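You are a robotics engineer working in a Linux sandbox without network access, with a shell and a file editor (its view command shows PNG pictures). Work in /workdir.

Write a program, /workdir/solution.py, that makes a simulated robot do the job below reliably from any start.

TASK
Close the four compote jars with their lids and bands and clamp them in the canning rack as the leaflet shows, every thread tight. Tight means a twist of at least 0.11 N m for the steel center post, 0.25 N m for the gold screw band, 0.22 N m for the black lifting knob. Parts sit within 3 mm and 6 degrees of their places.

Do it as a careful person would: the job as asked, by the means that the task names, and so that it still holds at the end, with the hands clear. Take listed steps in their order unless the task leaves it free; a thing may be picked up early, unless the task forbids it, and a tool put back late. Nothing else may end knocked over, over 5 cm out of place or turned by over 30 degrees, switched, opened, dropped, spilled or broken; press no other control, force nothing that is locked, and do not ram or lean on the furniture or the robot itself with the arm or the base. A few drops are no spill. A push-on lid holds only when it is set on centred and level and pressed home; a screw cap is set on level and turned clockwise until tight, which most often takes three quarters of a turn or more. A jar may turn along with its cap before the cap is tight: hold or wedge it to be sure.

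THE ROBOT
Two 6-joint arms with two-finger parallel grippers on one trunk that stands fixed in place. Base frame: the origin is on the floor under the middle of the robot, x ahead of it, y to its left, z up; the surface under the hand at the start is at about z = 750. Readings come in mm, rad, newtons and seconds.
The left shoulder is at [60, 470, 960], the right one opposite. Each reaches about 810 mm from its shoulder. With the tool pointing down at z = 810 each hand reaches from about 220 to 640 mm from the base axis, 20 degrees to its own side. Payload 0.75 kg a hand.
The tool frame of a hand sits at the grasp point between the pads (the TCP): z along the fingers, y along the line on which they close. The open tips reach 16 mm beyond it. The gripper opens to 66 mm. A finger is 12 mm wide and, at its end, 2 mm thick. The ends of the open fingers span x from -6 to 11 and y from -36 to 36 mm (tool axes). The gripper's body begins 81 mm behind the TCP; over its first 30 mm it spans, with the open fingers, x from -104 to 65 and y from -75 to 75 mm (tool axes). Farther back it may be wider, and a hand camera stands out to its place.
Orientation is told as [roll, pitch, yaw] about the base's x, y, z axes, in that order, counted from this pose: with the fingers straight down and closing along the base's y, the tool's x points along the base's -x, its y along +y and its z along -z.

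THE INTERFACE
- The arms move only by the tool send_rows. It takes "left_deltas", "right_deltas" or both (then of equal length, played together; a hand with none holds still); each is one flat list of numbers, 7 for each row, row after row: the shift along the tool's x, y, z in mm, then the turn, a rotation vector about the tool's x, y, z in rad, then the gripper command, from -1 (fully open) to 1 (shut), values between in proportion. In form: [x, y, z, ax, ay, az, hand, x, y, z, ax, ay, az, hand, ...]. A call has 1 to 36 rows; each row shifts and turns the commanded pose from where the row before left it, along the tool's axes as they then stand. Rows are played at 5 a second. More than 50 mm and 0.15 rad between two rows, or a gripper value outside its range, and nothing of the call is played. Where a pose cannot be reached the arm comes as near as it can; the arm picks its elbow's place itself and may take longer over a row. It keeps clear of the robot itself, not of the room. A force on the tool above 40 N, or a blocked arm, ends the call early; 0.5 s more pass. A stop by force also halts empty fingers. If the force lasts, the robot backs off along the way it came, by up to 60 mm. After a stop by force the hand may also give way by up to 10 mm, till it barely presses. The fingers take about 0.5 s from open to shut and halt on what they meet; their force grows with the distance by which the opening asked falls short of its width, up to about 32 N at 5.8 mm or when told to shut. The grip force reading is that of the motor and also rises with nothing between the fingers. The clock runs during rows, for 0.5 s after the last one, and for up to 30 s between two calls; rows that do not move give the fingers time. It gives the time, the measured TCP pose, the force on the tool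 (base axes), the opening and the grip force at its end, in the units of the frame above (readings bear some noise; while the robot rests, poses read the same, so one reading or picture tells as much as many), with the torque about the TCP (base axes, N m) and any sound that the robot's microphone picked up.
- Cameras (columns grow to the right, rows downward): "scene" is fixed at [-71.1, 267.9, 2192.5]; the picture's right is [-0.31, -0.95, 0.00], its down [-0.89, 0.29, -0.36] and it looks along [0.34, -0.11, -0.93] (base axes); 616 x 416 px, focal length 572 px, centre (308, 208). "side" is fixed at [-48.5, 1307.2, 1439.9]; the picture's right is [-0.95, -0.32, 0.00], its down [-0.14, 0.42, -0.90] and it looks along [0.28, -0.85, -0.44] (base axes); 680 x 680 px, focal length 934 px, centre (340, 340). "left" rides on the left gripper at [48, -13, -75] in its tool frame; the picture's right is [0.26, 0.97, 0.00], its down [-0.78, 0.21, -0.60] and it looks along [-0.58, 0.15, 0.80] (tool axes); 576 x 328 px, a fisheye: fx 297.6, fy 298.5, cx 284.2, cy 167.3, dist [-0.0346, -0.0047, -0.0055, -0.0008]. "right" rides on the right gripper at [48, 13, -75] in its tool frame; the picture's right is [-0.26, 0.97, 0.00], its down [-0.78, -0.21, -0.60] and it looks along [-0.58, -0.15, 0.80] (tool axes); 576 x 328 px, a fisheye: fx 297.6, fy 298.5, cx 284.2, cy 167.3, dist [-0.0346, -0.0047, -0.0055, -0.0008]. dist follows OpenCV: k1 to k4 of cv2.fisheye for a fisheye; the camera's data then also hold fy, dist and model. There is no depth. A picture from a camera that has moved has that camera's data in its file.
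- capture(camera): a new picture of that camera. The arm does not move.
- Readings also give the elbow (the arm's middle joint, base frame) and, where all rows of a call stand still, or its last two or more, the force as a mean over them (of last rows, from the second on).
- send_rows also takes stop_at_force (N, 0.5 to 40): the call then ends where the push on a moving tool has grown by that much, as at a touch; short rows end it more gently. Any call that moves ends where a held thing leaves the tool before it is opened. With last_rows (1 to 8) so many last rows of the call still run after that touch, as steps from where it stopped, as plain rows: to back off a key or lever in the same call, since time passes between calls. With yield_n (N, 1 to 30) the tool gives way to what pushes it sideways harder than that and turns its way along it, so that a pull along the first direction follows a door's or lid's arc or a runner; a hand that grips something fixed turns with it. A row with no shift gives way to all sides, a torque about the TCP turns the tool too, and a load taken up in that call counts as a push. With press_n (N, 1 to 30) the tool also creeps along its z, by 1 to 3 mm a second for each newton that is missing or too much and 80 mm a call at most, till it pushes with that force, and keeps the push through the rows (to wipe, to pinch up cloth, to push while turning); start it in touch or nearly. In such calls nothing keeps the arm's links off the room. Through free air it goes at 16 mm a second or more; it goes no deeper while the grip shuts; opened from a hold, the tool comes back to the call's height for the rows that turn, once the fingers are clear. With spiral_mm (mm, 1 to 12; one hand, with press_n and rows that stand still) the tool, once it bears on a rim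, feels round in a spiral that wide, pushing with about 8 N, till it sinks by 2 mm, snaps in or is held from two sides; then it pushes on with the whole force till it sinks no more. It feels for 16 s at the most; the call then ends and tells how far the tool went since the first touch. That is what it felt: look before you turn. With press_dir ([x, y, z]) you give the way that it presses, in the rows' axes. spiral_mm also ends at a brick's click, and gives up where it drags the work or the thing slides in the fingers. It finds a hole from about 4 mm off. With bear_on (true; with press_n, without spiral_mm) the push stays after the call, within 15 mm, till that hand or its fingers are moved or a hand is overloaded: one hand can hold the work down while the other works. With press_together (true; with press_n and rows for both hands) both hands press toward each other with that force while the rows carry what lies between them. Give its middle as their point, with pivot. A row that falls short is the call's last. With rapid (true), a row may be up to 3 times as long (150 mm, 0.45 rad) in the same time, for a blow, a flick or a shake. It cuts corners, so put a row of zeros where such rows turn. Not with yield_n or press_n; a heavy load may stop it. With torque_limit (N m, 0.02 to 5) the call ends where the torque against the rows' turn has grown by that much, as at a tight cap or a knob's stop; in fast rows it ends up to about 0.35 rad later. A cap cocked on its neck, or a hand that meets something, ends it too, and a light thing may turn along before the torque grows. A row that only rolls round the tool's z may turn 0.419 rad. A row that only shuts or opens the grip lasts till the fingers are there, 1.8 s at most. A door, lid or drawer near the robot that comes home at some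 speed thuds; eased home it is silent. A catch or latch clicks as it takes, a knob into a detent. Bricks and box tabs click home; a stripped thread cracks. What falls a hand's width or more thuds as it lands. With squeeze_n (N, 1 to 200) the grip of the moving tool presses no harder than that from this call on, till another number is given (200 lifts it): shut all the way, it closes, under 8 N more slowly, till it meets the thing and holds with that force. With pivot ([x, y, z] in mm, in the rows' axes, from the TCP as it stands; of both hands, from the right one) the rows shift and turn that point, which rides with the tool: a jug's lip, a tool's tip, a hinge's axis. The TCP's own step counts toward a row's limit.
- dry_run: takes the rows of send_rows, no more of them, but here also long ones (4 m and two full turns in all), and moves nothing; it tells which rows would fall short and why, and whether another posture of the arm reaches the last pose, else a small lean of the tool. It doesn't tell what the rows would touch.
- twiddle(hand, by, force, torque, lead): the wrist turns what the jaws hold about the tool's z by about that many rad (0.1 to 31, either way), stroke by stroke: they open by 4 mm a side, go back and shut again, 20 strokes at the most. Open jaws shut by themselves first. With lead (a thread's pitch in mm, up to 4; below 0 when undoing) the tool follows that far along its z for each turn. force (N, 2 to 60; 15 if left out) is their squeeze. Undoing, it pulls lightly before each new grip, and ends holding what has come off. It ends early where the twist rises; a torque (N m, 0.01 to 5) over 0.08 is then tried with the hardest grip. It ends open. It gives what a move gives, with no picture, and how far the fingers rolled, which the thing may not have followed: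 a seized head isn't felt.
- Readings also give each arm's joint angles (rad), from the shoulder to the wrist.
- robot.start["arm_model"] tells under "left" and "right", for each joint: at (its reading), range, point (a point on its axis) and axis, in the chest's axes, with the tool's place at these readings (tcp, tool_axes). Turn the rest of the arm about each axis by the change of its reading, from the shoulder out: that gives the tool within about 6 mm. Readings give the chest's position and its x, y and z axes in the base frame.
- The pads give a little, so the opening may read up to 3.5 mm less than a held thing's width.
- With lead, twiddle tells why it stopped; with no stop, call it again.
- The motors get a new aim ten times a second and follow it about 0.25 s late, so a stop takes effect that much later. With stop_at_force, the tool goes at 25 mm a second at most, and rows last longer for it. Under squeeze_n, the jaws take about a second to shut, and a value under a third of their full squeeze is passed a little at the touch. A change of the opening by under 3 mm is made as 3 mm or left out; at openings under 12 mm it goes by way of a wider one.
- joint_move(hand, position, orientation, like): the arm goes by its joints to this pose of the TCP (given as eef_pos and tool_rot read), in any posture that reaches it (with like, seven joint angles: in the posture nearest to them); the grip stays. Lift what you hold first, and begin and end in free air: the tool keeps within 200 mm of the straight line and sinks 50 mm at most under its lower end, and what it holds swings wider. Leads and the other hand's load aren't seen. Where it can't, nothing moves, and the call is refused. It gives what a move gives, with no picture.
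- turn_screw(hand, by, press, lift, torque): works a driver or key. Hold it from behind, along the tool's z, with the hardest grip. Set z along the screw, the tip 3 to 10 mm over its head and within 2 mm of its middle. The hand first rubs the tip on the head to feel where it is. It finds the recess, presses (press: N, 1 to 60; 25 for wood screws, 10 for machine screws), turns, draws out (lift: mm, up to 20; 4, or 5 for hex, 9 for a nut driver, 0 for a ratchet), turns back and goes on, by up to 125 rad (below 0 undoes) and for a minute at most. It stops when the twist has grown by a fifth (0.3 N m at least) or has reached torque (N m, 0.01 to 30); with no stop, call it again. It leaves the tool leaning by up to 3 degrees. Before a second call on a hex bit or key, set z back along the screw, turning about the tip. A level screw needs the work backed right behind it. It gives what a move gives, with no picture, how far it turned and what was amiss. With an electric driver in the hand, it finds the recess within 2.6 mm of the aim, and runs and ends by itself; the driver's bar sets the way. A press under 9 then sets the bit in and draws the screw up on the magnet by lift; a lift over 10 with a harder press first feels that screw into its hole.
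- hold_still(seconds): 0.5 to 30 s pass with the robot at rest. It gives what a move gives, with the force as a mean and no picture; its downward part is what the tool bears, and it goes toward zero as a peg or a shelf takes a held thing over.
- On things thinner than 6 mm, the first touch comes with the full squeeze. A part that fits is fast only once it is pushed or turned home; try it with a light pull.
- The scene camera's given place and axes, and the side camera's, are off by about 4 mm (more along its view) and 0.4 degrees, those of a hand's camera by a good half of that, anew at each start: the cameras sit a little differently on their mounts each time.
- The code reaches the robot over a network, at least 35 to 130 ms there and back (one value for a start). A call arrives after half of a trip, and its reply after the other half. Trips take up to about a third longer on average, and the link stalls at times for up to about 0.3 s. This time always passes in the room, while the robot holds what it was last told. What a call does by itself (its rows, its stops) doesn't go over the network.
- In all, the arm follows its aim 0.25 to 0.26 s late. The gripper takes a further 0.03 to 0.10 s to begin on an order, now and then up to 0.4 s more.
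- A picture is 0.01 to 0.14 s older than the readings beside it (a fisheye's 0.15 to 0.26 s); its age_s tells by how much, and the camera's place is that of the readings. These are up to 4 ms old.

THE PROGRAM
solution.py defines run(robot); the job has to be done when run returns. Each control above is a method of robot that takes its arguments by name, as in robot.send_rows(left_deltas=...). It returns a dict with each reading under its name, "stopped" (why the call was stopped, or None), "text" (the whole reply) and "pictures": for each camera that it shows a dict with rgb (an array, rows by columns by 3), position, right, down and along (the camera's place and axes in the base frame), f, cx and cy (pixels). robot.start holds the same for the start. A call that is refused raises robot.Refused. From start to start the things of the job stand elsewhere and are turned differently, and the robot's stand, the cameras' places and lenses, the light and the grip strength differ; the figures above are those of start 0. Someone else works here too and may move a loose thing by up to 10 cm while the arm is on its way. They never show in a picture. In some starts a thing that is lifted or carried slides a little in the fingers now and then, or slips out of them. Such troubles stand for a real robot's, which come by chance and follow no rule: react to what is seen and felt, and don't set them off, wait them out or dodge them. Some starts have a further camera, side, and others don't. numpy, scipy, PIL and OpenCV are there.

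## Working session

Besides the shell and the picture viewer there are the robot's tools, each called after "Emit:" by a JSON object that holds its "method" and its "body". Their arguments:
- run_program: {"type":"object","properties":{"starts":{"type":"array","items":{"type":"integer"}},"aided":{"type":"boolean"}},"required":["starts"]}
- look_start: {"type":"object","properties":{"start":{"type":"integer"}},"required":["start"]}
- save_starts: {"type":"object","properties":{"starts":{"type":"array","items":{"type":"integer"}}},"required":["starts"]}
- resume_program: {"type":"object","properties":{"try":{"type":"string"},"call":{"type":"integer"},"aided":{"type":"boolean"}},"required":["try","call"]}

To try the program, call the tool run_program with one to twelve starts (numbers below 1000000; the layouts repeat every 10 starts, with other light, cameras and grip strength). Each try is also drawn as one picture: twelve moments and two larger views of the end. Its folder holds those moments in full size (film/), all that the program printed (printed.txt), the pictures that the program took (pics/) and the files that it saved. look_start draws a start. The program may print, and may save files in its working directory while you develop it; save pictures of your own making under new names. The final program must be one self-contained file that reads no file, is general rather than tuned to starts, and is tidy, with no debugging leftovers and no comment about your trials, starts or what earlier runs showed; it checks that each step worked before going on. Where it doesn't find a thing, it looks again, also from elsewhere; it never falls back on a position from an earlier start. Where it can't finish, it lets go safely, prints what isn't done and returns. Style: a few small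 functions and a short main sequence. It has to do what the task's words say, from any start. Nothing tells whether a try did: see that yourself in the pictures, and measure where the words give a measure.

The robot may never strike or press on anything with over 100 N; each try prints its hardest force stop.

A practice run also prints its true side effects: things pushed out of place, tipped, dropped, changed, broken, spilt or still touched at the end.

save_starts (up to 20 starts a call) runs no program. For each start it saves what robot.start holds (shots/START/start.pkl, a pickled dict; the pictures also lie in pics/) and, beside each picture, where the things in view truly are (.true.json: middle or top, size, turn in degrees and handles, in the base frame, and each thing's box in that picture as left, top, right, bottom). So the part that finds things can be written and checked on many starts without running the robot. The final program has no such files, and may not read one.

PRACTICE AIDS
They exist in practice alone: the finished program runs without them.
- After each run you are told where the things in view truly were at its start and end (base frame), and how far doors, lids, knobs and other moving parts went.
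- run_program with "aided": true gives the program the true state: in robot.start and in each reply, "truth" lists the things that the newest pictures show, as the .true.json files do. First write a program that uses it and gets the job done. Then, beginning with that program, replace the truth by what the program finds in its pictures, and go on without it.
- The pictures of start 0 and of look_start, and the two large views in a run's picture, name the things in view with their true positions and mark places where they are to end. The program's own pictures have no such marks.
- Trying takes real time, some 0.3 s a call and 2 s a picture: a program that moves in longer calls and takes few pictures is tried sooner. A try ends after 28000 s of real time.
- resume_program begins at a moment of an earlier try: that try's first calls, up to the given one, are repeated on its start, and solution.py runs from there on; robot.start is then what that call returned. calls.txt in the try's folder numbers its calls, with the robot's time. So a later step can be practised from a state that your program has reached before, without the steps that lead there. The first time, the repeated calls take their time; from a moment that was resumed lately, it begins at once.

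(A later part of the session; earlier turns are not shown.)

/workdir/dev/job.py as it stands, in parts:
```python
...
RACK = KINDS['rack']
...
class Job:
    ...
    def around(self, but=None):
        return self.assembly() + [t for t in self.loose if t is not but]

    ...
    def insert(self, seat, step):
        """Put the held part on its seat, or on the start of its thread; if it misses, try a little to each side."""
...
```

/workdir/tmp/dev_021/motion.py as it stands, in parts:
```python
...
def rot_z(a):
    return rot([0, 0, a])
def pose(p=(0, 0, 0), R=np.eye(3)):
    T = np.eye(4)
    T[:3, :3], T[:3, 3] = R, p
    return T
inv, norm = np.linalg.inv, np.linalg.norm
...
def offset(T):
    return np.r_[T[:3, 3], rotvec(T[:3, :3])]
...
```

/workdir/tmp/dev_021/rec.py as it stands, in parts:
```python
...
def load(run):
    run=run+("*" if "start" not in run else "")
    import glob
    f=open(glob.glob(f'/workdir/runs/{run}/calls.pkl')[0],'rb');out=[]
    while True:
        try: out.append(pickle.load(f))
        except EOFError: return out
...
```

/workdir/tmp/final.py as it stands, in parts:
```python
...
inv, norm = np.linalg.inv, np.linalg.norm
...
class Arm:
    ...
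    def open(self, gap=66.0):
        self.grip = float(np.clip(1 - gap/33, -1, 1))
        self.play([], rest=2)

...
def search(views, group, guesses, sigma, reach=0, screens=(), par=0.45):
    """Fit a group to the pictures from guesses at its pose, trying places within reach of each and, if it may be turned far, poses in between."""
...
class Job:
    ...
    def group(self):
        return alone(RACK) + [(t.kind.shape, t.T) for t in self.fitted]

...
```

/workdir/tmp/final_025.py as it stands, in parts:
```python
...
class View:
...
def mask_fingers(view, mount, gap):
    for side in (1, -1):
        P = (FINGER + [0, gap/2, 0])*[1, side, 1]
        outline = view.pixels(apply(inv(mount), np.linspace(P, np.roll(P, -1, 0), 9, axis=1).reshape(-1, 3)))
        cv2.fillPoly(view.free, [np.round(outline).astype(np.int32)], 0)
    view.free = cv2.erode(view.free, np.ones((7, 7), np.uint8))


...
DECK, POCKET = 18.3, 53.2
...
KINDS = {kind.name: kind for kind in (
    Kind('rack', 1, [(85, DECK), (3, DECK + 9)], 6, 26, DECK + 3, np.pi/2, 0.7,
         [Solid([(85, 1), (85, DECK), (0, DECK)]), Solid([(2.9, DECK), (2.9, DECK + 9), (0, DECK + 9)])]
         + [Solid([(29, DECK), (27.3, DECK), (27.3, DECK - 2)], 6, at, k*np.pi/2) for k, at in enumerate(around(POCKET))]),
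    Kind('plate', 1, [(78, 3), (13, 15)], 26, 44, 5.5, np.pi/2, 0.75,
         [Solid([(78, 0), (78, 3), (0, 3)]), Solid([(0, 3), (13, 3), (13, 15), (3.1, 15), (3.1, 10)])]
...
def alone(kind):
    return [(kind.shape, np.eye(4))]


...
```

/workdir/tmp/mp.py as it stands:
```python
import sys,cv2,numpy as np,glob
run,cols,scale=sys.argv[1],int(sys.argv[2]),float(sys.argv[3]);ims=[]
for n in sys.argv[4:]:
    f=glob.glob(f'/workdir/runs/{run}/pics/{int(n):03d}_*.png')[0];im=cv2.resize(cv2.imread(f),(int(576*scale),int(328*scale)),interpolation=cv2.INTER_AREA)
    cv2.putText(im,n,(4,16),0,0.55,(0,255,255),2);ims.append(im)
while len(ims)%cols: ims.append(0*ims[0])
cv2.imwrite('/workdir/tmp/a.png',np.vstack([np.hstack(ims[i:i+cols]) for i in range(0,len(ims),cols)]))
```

View /workdir/tmp/b.png

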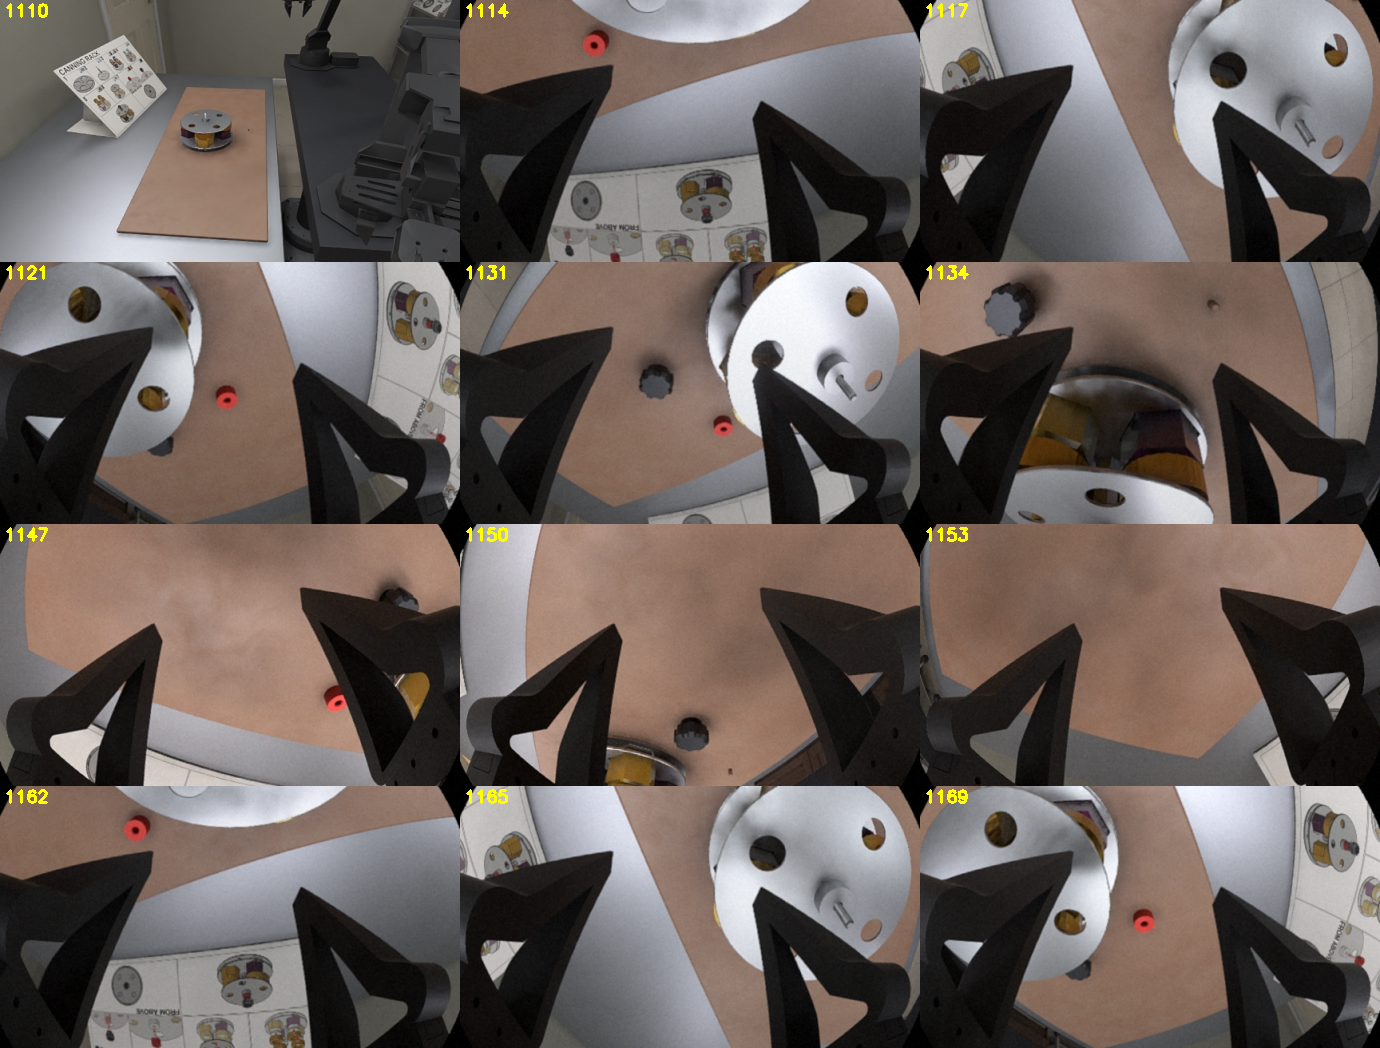

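View /workdir/tmp/c.png

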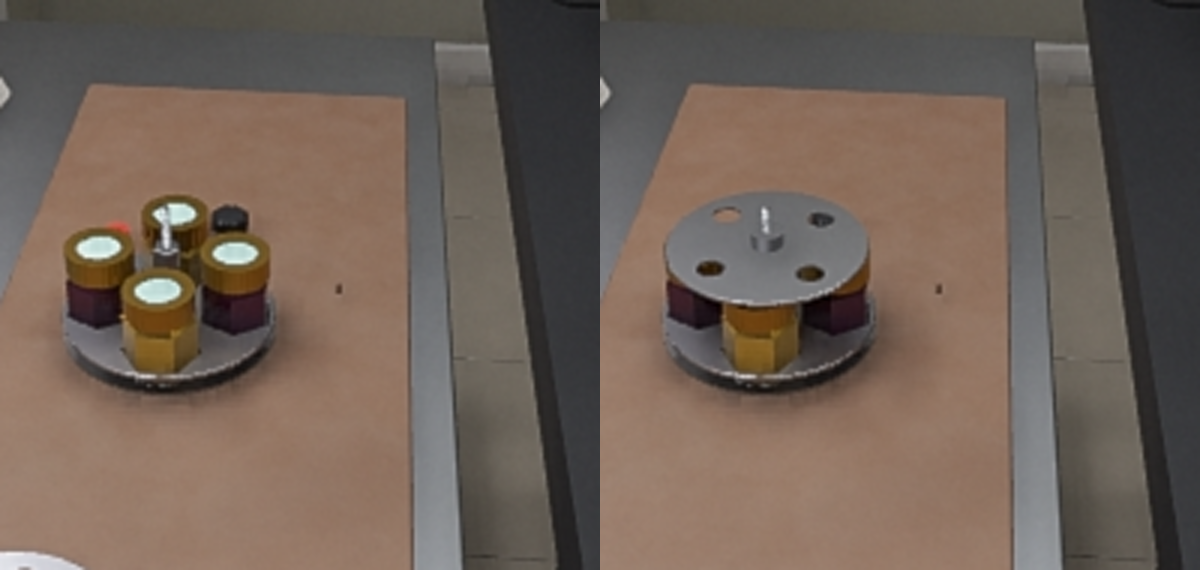

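```bash
cd /workdir; python3 - <<'E'
import glob,json,re,numpy as np
seen={}
for f in glob.glob('runs/*/pics/000_scene.json')+glob.glob('shots/*/pics/000_scene.json'):
    m=re.search(r'start(\d+)|shots/(\d+)',f);s=int(m.group(1) or m.group(2))
    d=json.load(open(f));import os
    seen[s]=(d,os.path.exists(f.replace('scene','side')) and json.load(open(f.replace('scene','side'))))
print(seen[121][0])
for s in sorted(seen):
    d,sd=seen[s];p=np.array(d['position']);el=np.degrees(np.arctan2(p[2]-762,np.hypot(p[0]-450,p[1])))
    print(s,np.round(p).astype(int),'el %.0f'%el,'f %.0f'%d['f'],'px/mm %.2f'%(d['f']/np.linalg.norm(p-[450,0,762])),'| side',np.round(sd['position']).astype(int) if sd else None)
E
```

```text
{'position': [324.5, 971.5, 1407.5], 'right': [-0.9964, -0.0853, 0.0], 'down': [-0.0506, 0.5904, -0.8055], 'along': [0.0687, -0.8026, -0.5926], 'f': 437.3, 'cx': 308.0, 'cy': 208.0, 'age_s': 0.021}
0 [ -71  268 2192] el 68 f 572 px/mm 0.37 | side [ -48 1307 1440]
1 [  94  269 2224] el 73 f 498 px/mm 0.33 | side [ 124  997 1268]
2 [ 218  123 1860] el 77 f 413 px/mm 0.37 | side [ 146 -999 1191]
3 [  49  220 2218] el 73 f 572 px/mm 0.37 | side [  18 1299 1440]
4 [ 356  151 1865] el 81 f 368 px/mm 0.33 | side [ 166  848 1233]
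5 [  75  359 1812] el 64 f 409 px/mm 0.35 | side [ 100 -759 1178]
6 [  74  187 2170] el 73 f 550 px/mm 0.37 | side [  -19 -1136  1338]
7 [ 822 -169 2170] el 74 f 572 px/mm 0.39 | side [  412 -1055  1078]
8 [  50  472 2192] el 67 f 518 px/mm 0.33 | side [ 414 -714 1227]
9 [  -2  104 2173] el 72 f 572 px/mm 0.38 | side [  38 -802 1322]
10 [   6  343 2207] el 69 f 572 px/mm 0.37 | side [  89 -742 1251]
11 [ 100  217 1867] el 70 f 360 px/mm 0.31 | side [  36  970 1258]
12 [ 118  100 2207] el 77 f 572 px/mm 0.38 | side [  296 -1055  1098]
13 [  54  422 2188] el 68 f 572 px/mm 0.37 | side [ -82 1264 1444]
14 [ 167  335 2158] el 73 f 504 px/mm 0.34 | side [ 313  849 1316]
15 [ 432  205 1876] el 80 f 413 px/mm 0.36 | side [  86 -769 1118]
16 [  42  219 2156] el 72 f 546 px/mm 0.37 | side [ 227  866 1261]
17 [ 280 -430 1820] el 66 f 446 px/mm 0.39 | side [  299 -1352  1322]
18 [ 166 -133 2196] el 78 f 572 px/mm 0.39 | side [  266 -1050  1288]
19 [ 231  210 1854] el 74 f 401 px/mm 0.35 | side [ 308  894 1234]
21 [   7  136 2210] el 72 f 572 px/mm 0.38 | side [ 202 -784 1256]
22 [ 529  -89 1909] el 84 f 479 px/mm 0.42 | side [  48  751 1172]
25 [ -83   78 2161] el 69 f 572 px/mm 0.38 | side [ -45  894 1309]
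26 [ 276    3 1868] el 81 f 441 px/mm 0.39 | side [ 286  876 1262]
29 [ 304    0 1892] el 83 f 429 px/mm 0.38 | side [  -1 -824 1222]
30 [  24  359 2210] el 69 f 572 px/mm 0.37 | side [  28 1045 1132]
40 [  15  174 2225] el 72 f 572 px/mm 0.37 | side [ 408 -824 1085]
41 [ -44  -17 2186] el 71 f 569 px/mm 0.38 | side [ 203 -818 1129]
42 [ 258   26 1887] el 80 f 444 px/mm 0.39 | side [ 160 -957 1319]
43 [  26  552 2143] el 63 f 572 px/mm 0.37 | side [ 187 1065 1104]
44 [ 330 -130 1868] el 81 f 363 px/mm 0.32 | side [ 248 1177 1424]
45 [  37  -79 1810] el 68 f 399 px/mm 0.35 | side [ 357 -776 1234]
46 [ 327  337 1813] el 71 f 343 px/mm 0.31 | side [ 149 -879 1078]
47 [ 332 -461 1816] el 66 f 469 px/mm 0.41 | side [ -185 -1143  1446]
48 [  73  600 2167] el 63 f 489 px/mm 0.31 | side [  45 1081 1216]
49 [ 297  260 1852] el 75 f 380 px/mm 0.34 | side [ 101  870 1132]
51 [  -4  -95 2189] el 72 f 550 px/mm 0.37 | side [ 377 1068 1158]
54 [ 216  -21 1856] el 78 f 424 px/mm 0.38 | side [ 139 -867 1180]
60 [ 248  116 1916] el 79 f 394 px/mm 0.33 | side [  84 -758 1196]
63 [  56  250 2217] el 72 f 572 px/mm 0.37 | side [ 195 1010 1300]
67 [  88 -130 2187] el 75 f 572 px/mm 0.39 | side [  242 -1374  1208]
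68 [  40  417 2198] el 68 f 550 px/mm 0.35 | side [  99 -962 1442]
71 [ 699   72 1863] el 77 f 454 px/mm 0.40 | side [ -21 1334 1269]
72 [  67 -115 1839] el 70 f 541 px/mm 0.47 | side [  -7 -911 1256]
74 [ 189  -92 2206] el 79 f 572 px/mm 0.39 | side [ 271 -901 1179]
75 [ 321  279 1870] el 74 f 404 px/mm 0.35 | side [ 348 -778 1227]
76 [ 141  182 1821] el 71 f 383 px/mm 0.34 | side [ 138  840 1268]
77 [ 196  -83 1853] el 76 f 435 px/mm 0.39 | side [-643  504 1287]
78 [  77   58 2213] el 75 f 572 px/mm 0.38 | side [  338 -1059  1280]
79 [ 293  202 1867] el 77 f 389 px/mm 0.34 | side [ 135 1195 1355]
80 [ 218   45 1907] el 78 f 423 px/mm 0.36 | side [ -58 1335 1359]
82 [ 784 -166 1848] el 71 f 509 px/mm 0.44 | side [  15 1099 1272]
83 [ 188  233 1886] el 73 f 431 px/mm 0.37 | side [  26 1026 1086]
84 [ 350  120 1869] el 82 f 364 px/mm 0.33 | side [ 236  882 1183]
85 [ 123  316 1836] el 67 f 403 px/mm 0.35 | side [ 398 -804 1119]
86 [ 286  209 1847] el 76 f 325 px/mm 0.29 | side [  84 -788 1308]
87 [ 224 -144 1860] el 76 f 430 px/mm 0.38 | side [  181 -1006  1158]
100 [  51  334 1851] el 64 f 448 px/mm 0.37 | side [ 119 -787 1112]
101 [ -91 -127 2152] el 68 f 563 px/mm 0.38 | side [  72  993 1233]
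102 [ 679 -103 1883] el 77 f 501 px/mm 0.44 | side [ -125 -1273  1203]
103 [ 731  155 1827] el 73 f 474 px/mm 0.43 | side [-202 1658 1486]
104 [ 359  221 1851] el 78 f 380 px/mm 0.34 | side [ 128 -817 1308]
105 [  10  -37 1808] el 67 f 408 px/mm 0.36 | side [ 277 -755 1285]
106 [ 747   94 1809] el 73 f 452 px/mm 0.41 | side [ 184 -881 1121]
107 [ -50 -170 2140] el 69 f 572 px/mm 0.39 | side [ 404 -995 1299]
108 [ 284  199 1911] el 77 f 447 px/mm 0.38 | side [  88 1118 1146]
109 [ 339   82 1892] el 83 f 389 px/mm 0.34 | side [  51 1228 1128]
110 [ 187  254 1901] el 72 f 412 px/mm 0.34 | side [ 100 1065 1152]
111 [ 690  -77 2216] el 80 f 522 px/mm 0.35 | side [ 179 1032 1209]
112 [ 551   15 1899] el 85 f 463 px/mm 0.41 | side [ 208 -997 1253]
113 [ 165  342 1863] el 68 f 442 px/mm 0.37 | side [ 247 -752 1321]
114 [ 102   99 2185] el 76 f 572 px/mm 0.39 | side [ 164 -852 1251]
115 [ 140   35 1858] el 74 f 403 px/mm 0.35 | side [  73 -714 1286]
116 [ 274  207 1846] el 76 f 323 px/mm 0.29 | side [  26 -781 1264]
117 [ 192   -2 1844] el 77 f 442 px/mm 0.40 | side [  560 -1014  1216]
118 [ -56  319 2176] el 67 f 572 px/mm 0.37 | side [  246 -1037  1321]
119 [ 180  149 1854] el 74 f 439 px/mm 0.39 | side [ 229 -914 1196]
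120 [  62   57 1870] el 70 f 469 px/mm 0.40 | side [  214 -1156  1172]
121 [ 324  972 1408] el 33 f 437 px/mm 0.37 | side [  68 -774 1165]
122 [ 150   10 1862] el 75 f 542 px/mm 0.47 | side [  317 -1038  1192]
123 [  57  339 2205] el 70 f 572 px/mm 0.37 | side [ 214 -801 1160]
124 [ 183   68 1845] el 76 f 435 px/mm 0.39 | side [ 377  908 1158]
125 [ 373  289 2223] el 78 f 536 px/mm 0.36 | side [  192 -1090  1370]
126 [ 291    7 1870] el 82 f 435 px/mm 0.39 | side [ 120  883 1087]
127 [ 317 -339 1852] el 72 f 372 px/mm 0.32 | side [ 392 -989 1313]
128 [ 546  197 1916] el 79 f 452 px/mm 0.38 | side [  32 1052 1280]
129 [ 191  259 1831] el 71 f 408 px/mm 0.36 | side [ 267  898 1201]
```

```bash
cd /workdir; python3 tmp/mp.py 025_start123 3 0.8 889 892 909 913 928 938 952 965 983 986 830 856; awk '$1>=845 && $1<=965' runs/025_start123/calls.txt | awk '{printf "%s:%s:%s ", $1,$2,substr($4,1,4)}'
```

```text
845:1441.1:send 846:1442.5:send 847:1444.0:send 848:1445.1:send 849:1446.6:send 850:1447.6:send 851:1449.1:send 852:1453.5:send 853:1454.6:hold 854:1454.8:capt 855:1456.4:send 856:1457.5:send 857:1458.6:hold 858:1458.8:capt 859:1460.5:send 860:1461.9:send 861:1463.4:send 862:1464.6:send 863:1465.9:send 864:1467.1:send 865:1468.2:send 866:1469.2:send 867:1470.4:send 868:1475.5:send 869:1476.4:send 870:1477.4:send 871:1479.7:send 872:1480.8:hold 873:1480.9:capt 874:1482.2:send 875:1483.7:send 876:1485.1:send 877:1486.2:send 878:1492.6:send 879:1493.5:send 880:1494.7:send 881:1497.0:send 882:1498.1:hold 883:1498.3:capt 884:1500.0:send 885:1501.4:send 886:1502.9:send 887:1504.3:send 888:1505.4:send 889:1506.9:send 890:1507.9:send 891:1512.4:send 892:1513.4:send 893:1514.7:send 894:1516.9:send 895:1518.1:hold 896:1518.2:capt 897:1519.9:send 898:1521.4:send 899:1522.8:send 900:1524.4:send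 901:1525.4:send 902:1526.9:send 903:1528.0:send 904:1533.6:send 905:1534.5:send 906:1535.9:send 907:1538.3:send 908:1539.4:hold 909:1539.5:capt 910:1541.3:send 911:1542.3:send 912:1543.4:send 913:1544.8:send 914:1545.9:send 915:1548.0:send 916:1548.8:join 917:1549.7:send 918:1550.6:send 919:1551.5:send 920:1552.5:send 921:1553.3:send 922:1554.2:send 923:1555.0:send 924:1556.3:send 925:1557.8:send 926:1558.9:hold 927:1559.1:capt 928:1563.8:send 929:1564.9:hold 930:1565.0:capt 931:1572.5:send 932:1572.7:capt 933:1575.5:join 934:1580.4:send 935:1581.5:hold 936:1581.7:capt 937:1586.1:send 938:1587.3:hold 939:1587.4:capt 940:1591.5:send 941:1592.6:hold 942:1592.8:capt 943:1594.1:send 944:1595.5:send 945:1596.8:send 946:1597.9:send 947:1599.3:send 948:1605.8:send 949:1607.0:hold 950:1607.1:capt 951:1608.8:send 952:1609.8:send 953:1611.0:hold 954:1611.1:capt 955:1613.0:send 956:1614.4:send 957:1615.9:send 958:1617.3:send 959:1618.8:send 960:1620.2:send 961:1621.7:send 962:1623.2:send 963:1624.6:send 964:1626.1:send 965:1627.5:send 
```

View /workdir/tmp/a.png

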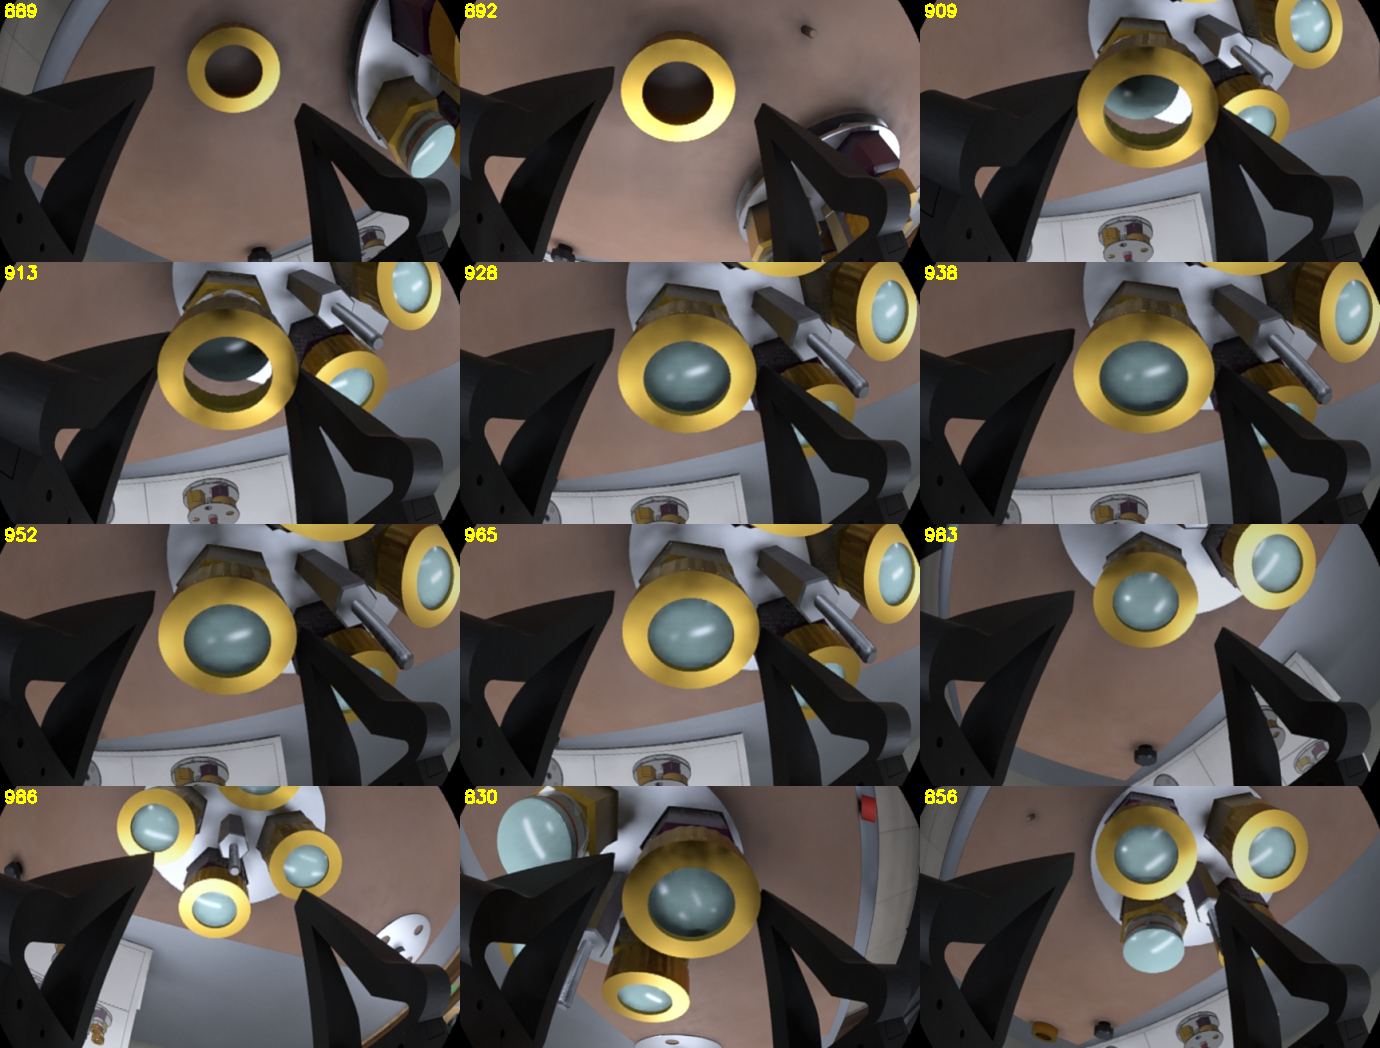

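Emit:
{"method": "save_starts", "body": {"starts": [200,201,202,203,204,205,206,207,208,209,210,211,212,213,214,215,216,217,218,219]}}

```text
shots/200: start.pkl, pics/000_scene.true.json, pics/000_right.true.json, pics/000_left.true.json, pics/000_side.true.json
shots/201: start.pkl, pics/000_scene.true.json, pics/000_right.true.json, pics/000_left.true.json, pics/000_side.true.json
shots/202: start.pkl, pics/000_scene.true.json, pics/000_right.true.json, pics/000_left.true.json, pics/000_side.true.json
shots/203: start.pkl, pics/000_scene.true.json, pics/000_right.true.json, pics/000_left.true.json, pics/000_side.true.json
shots/204: start.pkl, pics/000_scene.true.json, pics/000_right.true.json, pics/000_left.true.json, pics/000_side.true.json
shots/205: start.pkl, pics/000_scene.true.json, pics/000_right.true.json, pics/000_left.true.json, pics/000_side.true.json
shots/206: start.pkl, pics/000_scene.true.json, pics/000_right.true.json, pics/000_left.true.json, pics/000_side.true.json
shots/207: start.pkl, pics/000_scene.true.json, pics/000_right.true.json, pics/000_left.true.json, pics/000_side.true.json
shots/208: start.pkl, pics/000_scene.true.json, pics/000_right.true.json, pics/000_left.true.json, pics/000_side.true.json
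shots/209: start.pkl, pics/000_scene.true.json, pics/000_right.true.json, pics/000_left.true.json, pics/000_side.true.json
shots/210: start.pkl, pics/000_scene.true.json, pics/000_right.true.json, pics/000_left.true.json, pics/000_side.true.json
shots/211: start.pkl, pics/000_scene.true.json, pics/000_right.true.json, pics/000_left.true.json, pics/000_side.true.json
shots/212: start.pkl, pics/000_scene.true.json, pics/000_right.true.json, pics/000_left.true.json, pics/000_side.true.json
shots/213: start.pkl, pics/000_scene.true.json, pics/000_right.true.json, pics/000_left.true.json, pics/000_side.true.json
shots/214: start.pkl, pics/000_scene.true.json, pics/000_right.true.json, pics/000_left.true.json, pics/000_side.true.json
shots/215: start.pkl, pics/000_scene.true.json, pics/000_right.true.json, pics/000_left.true.json, pics/000_side.true.json
shots/216: start.pkl, pics/000_scene.true.json, pics/000_right.true.json, pics/000_left.true.json, pics/000_side.true.json
shots/217: start.pkl, pics/000_scene.true.json, pics/000_right.true.json, pics/000_left.true.json, pics/000_side.true.json
shots/218: start.pkl, pics/000_scene.true.json, pics/000_right.true.json, pics/000_left.true.json, pics/000_side.true.json
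shots/219: start.pkl, pics/000_scene.true.json, pics/000_right.true.json, pics/000_left.true.json, pics/000_side.true.json
```

```bash
cd /workdir; awk '$1>=740 && $1<=810' runs/025_start123/calls.txt | awk '{printf "%s:%s:%s ", $1,$2,substr($4,1,4)}'; echo; python3 tmp/mp.py 025_start123 2 1.15 814 817 830 840 856 753; cat dev/replay.py dev/state.py dev/rec.py tmp/sol_batch.py; python3 - <<'E'
import glob,json,re,numpy as np
for s in range(200,220):
    d=json.load(open(f'shots/{s}/pics/000_scene.json'));p=np.array(d['position']);print(s,'%.0f'%np.degrees(np.arctan2(p[2]-762,np.hypot(p[0]-450,p[1]))),end='; ')
E
```

```text
740:1257.9:send 741:1258.8:join 742:1266.7:send 743:1268.0:send 744:1269.1:hold 745:1269.2:capt 746:1271.8:send 747:1273.0:hold 748:1273.1:capt 749:1274.6:send 750:1275.9:send 751:1277.5:send 752:1279.0:send 753:1280.0:send 754:1281.1:send 755:1282.2:send 756:1283.2:send 757:1284.3:send 758:1285.7:send 759:1291.9:send 760:1293.1:hold 761:1293.2:capt 762:1295.5:send 763:1296.7:hold 764:1296.8:capt 765:1298.5:send 766:1299.9:send 767:1301.2:send 768:1302.4:send 769:1303.7:send 770:1304.8:send 771:1305.9:send 772:1310.2:send 773:1311.0:send 774:1312.4:send 775:1314.6:send 776:1315.8:hold 777:1315.9:capt 778:1317.6:send 779:1319.1:send 780:1320.5:send 781:1321.6:send 782:1327.2:send 783:1328.0:send 784:1329.2:send 785:1331.5:send 786:1332.6:hold 787:1332.8:capt 788:1334.4:send 789:1335.9:send 790:1336.9:send 791:1338.4:send 792:1339.8:send 793:1341.8:send 794:1342.8:send 795:1349.1:send 796:1350.0:send 797:1350.8:send 798:1351.7:send 799:1352.9:send 800:1354.4:send 801:1355.5:hold 802:1355.7:capt 803:1363.4:send 804:1363.5:capt 805:1366.2:join 806:1371.6:send 807:1372.8:hold 808:1373.2:capt 809:1377.6:send 810:1378.7:hold 
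"""dev only: play a run's recorded replies back to the program, from a checkpoint on"""
import sys,glob,os; sys.path.insert(0,'/workdir/dev')
from job import *; from rec import load; import dbg,state
class End(Exception): pass
class Replay:
    Refused=type('Refused',(Exception,),{})
    def __init__(s,run,last=10**9,quiet=False): s.c=load(run);s.start=s.c[0][2];s.n=0;s.last=last;s.quiet=quiet
    def __getattr__(s,name):
        def f(**k):
            if s.n>=s.last or s.n+1>=len(s.c): raise End
            s.n+=1;assert s.c[s.n][0]==name,(s.n,name,s.c[s.n][0]);return s.c[s.n][2]
        return f
    def log(s,*a):
        if not s.quiet: print(f'[{s.n}]',*a)
def replay(run,first,last,quiet=False):
    r=dbg.robot=Replay(run,last,quiet);os.makedirs('/workdir/tmp/rp',exist_ok=True);os.chdir('/workdir/tmp/rp')
    sts=[os.path.basename(f)[:-4].split('_') for f in sorted(glob.glob(f'/workdir/runs/{run}/state/*.pkl'))]
    sts=[(int(n),t) for n,t in sts if t!='prepared'];k=max(i for i,(n,t) in enumerate(sts) if n<=first)
    job=state.restore(r,run,sts[k][0])
    try:
        for n,t in sts[k:]: job.attempt(job.fit,t)
    except End: pass
    return job
"""dev only: checkpoints of the job's state, for resume_program"""
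import pickle,os,glob
def save(job,robot,tag):
    keep=[(o,o.robot,getattr(o,'view',None)) for o in [job]+job.hands]
    for o,_,_ in keep: o.robot=None; o.view=None
    os.makedirs('state',exist_ok=True); pickle.dump(job,open(f'state/{robot.n:04d}_{tag}.pkl','wb'))
    for o,r,v in keep: o.robot=r; o.view=v
def load_state(path):
    from parts import KINDS
    class K:
        def __new__(cls,*a): return KINDS[a[0]]
    class U(pickle.Unpickler):
        def find_class(s,m,n): return K if n=='Kind' else super().find_class(m,n)
    return U(open(path,'rb')).load()
def restore(robot,run,n):
    job=load_state(glob.glob(f'/workdir/runs/{run}/state/{n:04d}_*.pkl')[0])
    for o in [job]+job.hands: o.robot=robot
    robot.n=n
    for k,x in dict(seat=None,lost=None,fitting=None,sightings=[],doubted=[]).items():
        if not hasattr(job,k): setattr(job,k,x)
    for h in job.hands:
        for k,x in dict(lost=None,width=0,tried=[]).items():
            if not hasattr(h,k): setattr(h,k,x)
    return job
"""records every call of the robot for offline study"""
import pickle,time,sys,builtins
import numpy as np
np.set_printoptions(precision=2,suppress=True,linewidth=200)
class Rec:
    def __init__(s,robot):
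        s._r=robot; s.start=robot.start; s.Refused=robot.Refused; s.calls=[]; s.n=0; s.f=open('log.txt','w'); s.extra={}; s.t0=time.time()
        s.pk=open('calls.pkl','wb'); pickle.dump(('start',{},robot.start,None),s.pk)
    def __getattr__(s,name):
        def f(**k):
            t=time.time()
            o=getattr(s._r,name)(**k); s.n+=1; s.last=o
            pickle.dump((name,k,o,dict(s.extra)),s.pk); s.pk.flush()
            return o
        return f
    def log(s,*a):
        print(f'[{s.n}]',*a,*([f't={time.time()-s.t0:.0f}'] if str(a[0]).startswith('===') else []),file=s.f,flush=True)
def load(run):
    run=run+("*" if "start" not in run else "")
    import glob
    f=open(glob.glob(f'/workdir/runs/{run}/calls.pkl')[0],'rb');out=[]
    while True:
        try: out.append(pickle.load(f))
        except EOFError: return out
def notes(o):
    return [l for l in o['text'].split('\n') if not l.startswith(('left','right','chest','time_s','stops so'))] or ''
import sys; sys.path.insert(0,'/workdir/dev')
from job import *; from rec import *; import dbg, traceback, state, harness, builtins
def run(robot):
    robot=dbg.robot=Rec(robot)
    import job as J; J.print=lambda *a: log('  print',*a)
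    try: main(robot)
    except Exception: log(traceback.format_exc()); print(traceback.format_exc()[-200:])
def main(robot):
    harness.watch(robot)
    job=Job(robot);job.attempt(job.prepare);state.save(job,robot,'prepared')
    job.attempt(job.bring_rack)
    while job.missing():
        state.save(job,robot,job.missing()[0]);job.attempt(job.fit)
    job.withdraw()
    log('=== done')
200 63; 201 79; 202 74; 203 67; 204 72; 205 71; 206 77; 207 71; 208 71; 209 78; 210 68; 211 69; 212 76; 213 70; 214 84; 215 63; 216 71; 217 71; 218 74; 219 71; 
```

View /workdir/tmp/a.png

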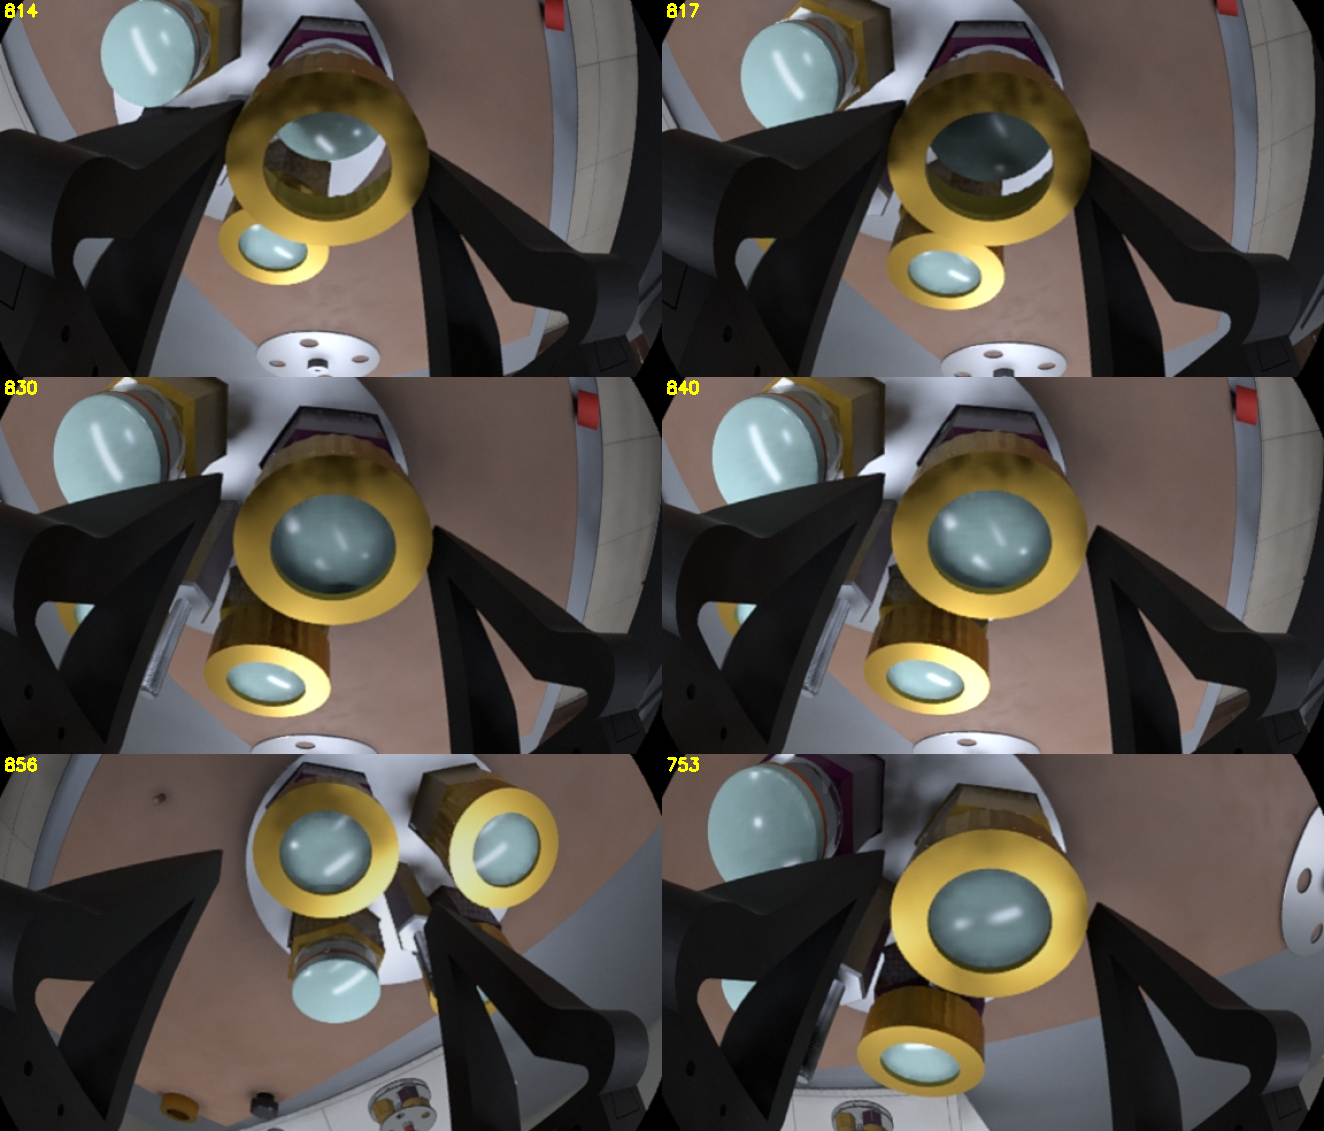

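```bash
cd /workdir; grep -n "log(" dev/motion.py dev/job.py | head -60; cat > tmp/t90.py <<'E'
import sys,json,glob;sys.path.insert(0,'/workdir/tmp')
from final_025 import *
np.set_printoptions(precision=2,suppress=True)
def pic(run,n):
    f=glob.glob(f'/workdir/runs/{run}/pics/{n:03d}_*.png')[0];d=json.load(open(f[:-4]+'.json'));d['rgb']=cv2.imread(f)[...,::-1].copy();return d
if __name__=='__main__':
    run='025_start123';print({k:v for k,v in pic(run,856).items() if k!='rgb'})
    rack=pose([461,133,762],rot_z(0.04))
    P=around(POCKET)
    for n,bands,k in ((830,[0,1],2),(840,[0,1],2),(856,[0,1],2),(753,[0],1),(965,[0,1,2],3),(983,[0,1,2],3)):
        v=View(pic(run,n))
        m=np.eye(4);m[:3,3]=[48,-13,-75];m[:3,:3]=np.array([[0.26,0.97,0],[-0.78,0.21,-0.6],[-0.58,0.15,0.8]]).T;m[:3,:3]=Rotation.from_matrix(m[:3,:3]).as_matrix()
        mask_fingers(v,m,66)
        g=alone(RACK)+[(KINDS['post'].shape,pose([0,0,20.2],rot_z(0.53)))]+[(KINDS['jar'].shape,pose([*P[i],5],rot_z(i*np.pi/2))) for i in range(4)]+[(KINDS['band'].shape,pose([*P[i],56.7])) for i in bands]
        g2=g+[(KINDS['band'].shape,pose([*P[k],57.7]))]
        f=search([v],g2,[rack@pose([0,0,z],rot_z(a)) for a in (-0.1,-0.05,0,0.05,0.1) for z in (-10,0,10)],[8,8,10,0.08,0.08,0.1],40)
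        f=search([v],g,[f.T],[3,3,3,0.03,0.03,0.03],0,[(KINDS['band'].shape,f.T@pose([*P[k],57.7]))])
        b=search([v],alone(KINDS['band']),[f.T@pose([*P[k],57.7])],[2,2,3,0.05,0.05,0.01],3)
        print(n,'rack %.2f %d'%(f.share,f.count),'band %.2f'%b.share,offset(inv(f.T@pose([*P[k],56.7]))@b.T)*[1,1,1,57,57,57])
E
OMP_NUM_THREADS=1 python3 tmp/t90.py
```

```text
dev/motion.py:161:            log('    held back', behind)
dev/motion.py:222:                log('    settled', _)
dev/motion.py:231:        log('    settled not')
dev/motion.py:247:        log('    roll', self.read[5], -self.moment @ self.forward(self.read)[:3, 2], 'p', self.tool[:3, 3], self.reply['stopped'])
dev/job.py:26:    log('  yellow', yellow)
dev/job.py:50:            log('  rack from above', offset(inv(was) @ fit.T)*[1, 1, 1, 57, 57, 57], fit.share)
dev/job.py:64:        log('survey', *[f'{t.kind.name}({t.centre[0]:.0f},{t.centre[1]:.0f}){t.score:.2f}' for t in self.loose])
dev/job.py:97:        log('calibrated', np.degrees(x[:12]), x[12:], 'rms', np.sqrt(np.mean(misses(x)**2)), 'mount', *[hand.mount[:3, 3] for hand in hands])
dev/job.py:148:        log('move aside', thing.kind.name, hand.side, rank, thing.centre, 'to', W[:3, 3], 'tilt', np.degrees(thing.tilt), 'new', np.degrees(np.arccos(W[2, 2].clip(-1, 1))), 'tool', T[:3, 2])
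dev/job.py:207:        log('lost', lost.kind.name, lost.centre, *[f'{g.centre.round()}{g.score:.2f}' for g in guesses])
dev/job.py:273:        log('  rack', offset(inv(self.rack.T) @ fit.T)*[1, 1, 1, 57, 57, 57], fit.share, fit.count, 'at', fit.T[:3, 3], np.degrees(rotvec(fit.T[:3, :3])))
dev/job.py:305:        log('dragged', hand.tool[:3, 3] - T[:3, 3], shift, hand.force, hand.gap, hand.reply['stopped'])
dev/job.py:324:            log('lane', here, xy[best], [t.kind.name for t, b in zip(self.loose, in_way[:, best]) if b])
dev/job.py:369:        log('  enter', self.standing(seat), hand.force)
dev/job.py:374:                log('  down', self.standing(seat), hand.force)
dev/job.py:377:                log('  press', self.standing(seat), hand.force)
dev/job.py:387:        log('  deck', offset(inv(self.rack.T) @ fit.T)*[1, 1, 1, 57, 57, 57], fit.share, fit.count)
dev/job.py:400:        log('  pull', rise, self.standing(seat), hand.force)
dev/job.py:403:            log('  of which apart', rise)
dev/job.py:420:                log('  lined up', k, ok, self.standing(aside))
dev/job.py:437:        log('  sighted', kind.name, offset(inv(self.rack.T @ seat) @ fit.T)*[1, 1, 1, 57, 57, 57], fit.share, fit.count)
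dev/job.py:481:            log('  stroke', _, tight, self.standing(self.seat), hand.gap, hand.reply['stopped'])
dev/job.py:519:            log('=== fit', kind.name)
dev/job.py:570:                log('!!!', trouble)
{'position': [374.1, 157.5, 957.4], 'right': [0.7262, 0.6859, 0.0467], 'down': [0.5197, -0.5921, 0.6159], 'along': [0.4501, -0.4229, -0.7865], 'f': 297.6, 'cx': 284.2, 'cy': 167.3, 'fy': 298.5, 'dist': [-0.0346, -0.0047, -0.0055, -0.0008], 'model': 'fisheye', 'age_s': 0.188}
830 rack 0.56 235 band 0.80 [-0.04  0.81  4.83 -0.61 -0.3  -0.01]
840 rack 0.58 241 band 0.81 [-0.47  0.55  3.65 -0.67 -0.33 -0.01]
856 rack 0.57 375 band 0.84 [ 0.64  0.68  1.53 -0.43 -0.86  0.  ]
753 rack 0.55 233 band 0.85 [-0.56 -0.28  1.12 -0.33  0.59  0.  ]
965 rack 0.42 179 band 0.83 [-0.07  0.04  0.84 -0.23  0.49 -0.  ]
983 rack 0.74 177 band 0.78 [ 0.13  0.18  0.2  -0.64 -0.1  -0.  ]
```

```bash
cd /workdir; grep -hE "accept|sight band|twist|stroke" runs/020_start103/log.txt | sed -n 1,70p | cut -c1-170
```

```text
[81]   stroke 0 False [-0.69 -0.75 1.02 0.14 0.53 137.6] 17.50 None
[90]   stroke 1 False [-0.79 -0.35 0.14 0.57 0.47 140.0] 17.50 None
[110]   stroke 2 True [0.08 -0.47 -0.50 -0.91 -0.43 -123.8] 17.50 None
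[919]   stroke 0 False [3.55 0.45 4.92 0.12 1.98 -102.5] 51.50 None
[939]   stroke 1 False [-1.30 0.11 2.20 -0.46 -0.66 -74.4] 53.10 None
[953]   stroke 2 False [1.00 0.96 1.77 -0.53 -0.71 -75.2] 51.20 None
[967]   stroke 3 False [-0.48 0.67 1.65 -0.80 0.13 -75.2] 52.80 None
[984]   stroke 4 True [-0.74 0.37 0.20 0.30 0.17 -6.14] 51.20 None
[1047]   stroke 0 False [0.32 -0.08 4.55 0.09 0.91 -108.2] 51.20 None
[1056]   stroke 1 False [-0.58 0.18 2.43 -0.07 0.66 -66.2] 51.80 None
[1064]   stroke 2 False [-0.04 0.03 1.38 0.09 0.44 -65.9] 52.80 None
[1072]   stroke 3 False [0.21 -0.43 0.25 0.63 0.28 -65.9] 52.80 None
[1087]   stroke 4 True [0.25 0.36 -0.37 0.12 0.27 30.6] 51.20 None
[1141]   stroke 0 False [-0.64 -0.13 4.87 -0.14 1.73 -113.9] 52.80 None
[1153]   stroke 1 False [-0.11 1.12 2.61 -0.71 -1.19 -102.1] 52.50 None
[1165]   stroke 2 False [-1.07 1.01 2.37 -0.68 0.08 -97.0] 51.20 None
[1181]   stroke 3 False [-0.86 0.66 0.31 0.44 -0.41 -97.0] 52.50 None
[1198]   stroke 4 True [-1.23 -0.16 -0.63 0.54 -0.19 -16.3] 51.20 None
[1270]   stroke 0 False [1.06 -0.02 4.21 -2.18 1.37 -102.5] 51.20 None
[1286]   stroke 1 False [-0.11 0.25 2.86 0.16 0.39 -30.0] 52.80 None
[1304]   stroke 2 False [-0.37 -0.37 1.81 0.25 0.82 -30.5] 51.50 None
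[1312]   stroke 3 False [0.05 0.84 -0.26 0.24 1.32 -30.2] 52.10 None
[1325]   stroke 4 True [-0.46 0.43 -1.74 0.01 0.78 33.2] 51.50 None
[1541]   stroke 0 False [-0.53 0.46 5.78 -0.70 -0.90 170.1] 32.30 None
[1557]   stroke 1 False [-1.09 0.10 5.17 -0.67 0.23 165.8] 32.30 None
[1566]   stroke 2 False [-1.03 -0.00 4.31 -0.44 0.53 167.2] 32.30 None
[1575]   stroke 3 False [-0.98 0.54 3.13 -0.11 0.43 168.4] 32.30 None
[1596]   stroke 4 False [-0.75 0.46 2.68 -0.55 -0.14 169.1] 32.30 None
[1608]   stroke 5 False [-1.40 -0.47 1.78 -0.24 0.56 170.1] 32.30 None
[1619]   stroke 6 False [-0.72 1.00 1.19 0.39 -0.70 165.1] 32.30 None
[1639]   stroke 7 True [-1.03 -0.15 1.24 -0.20 -0.10 -6.03] 32.30 None
```

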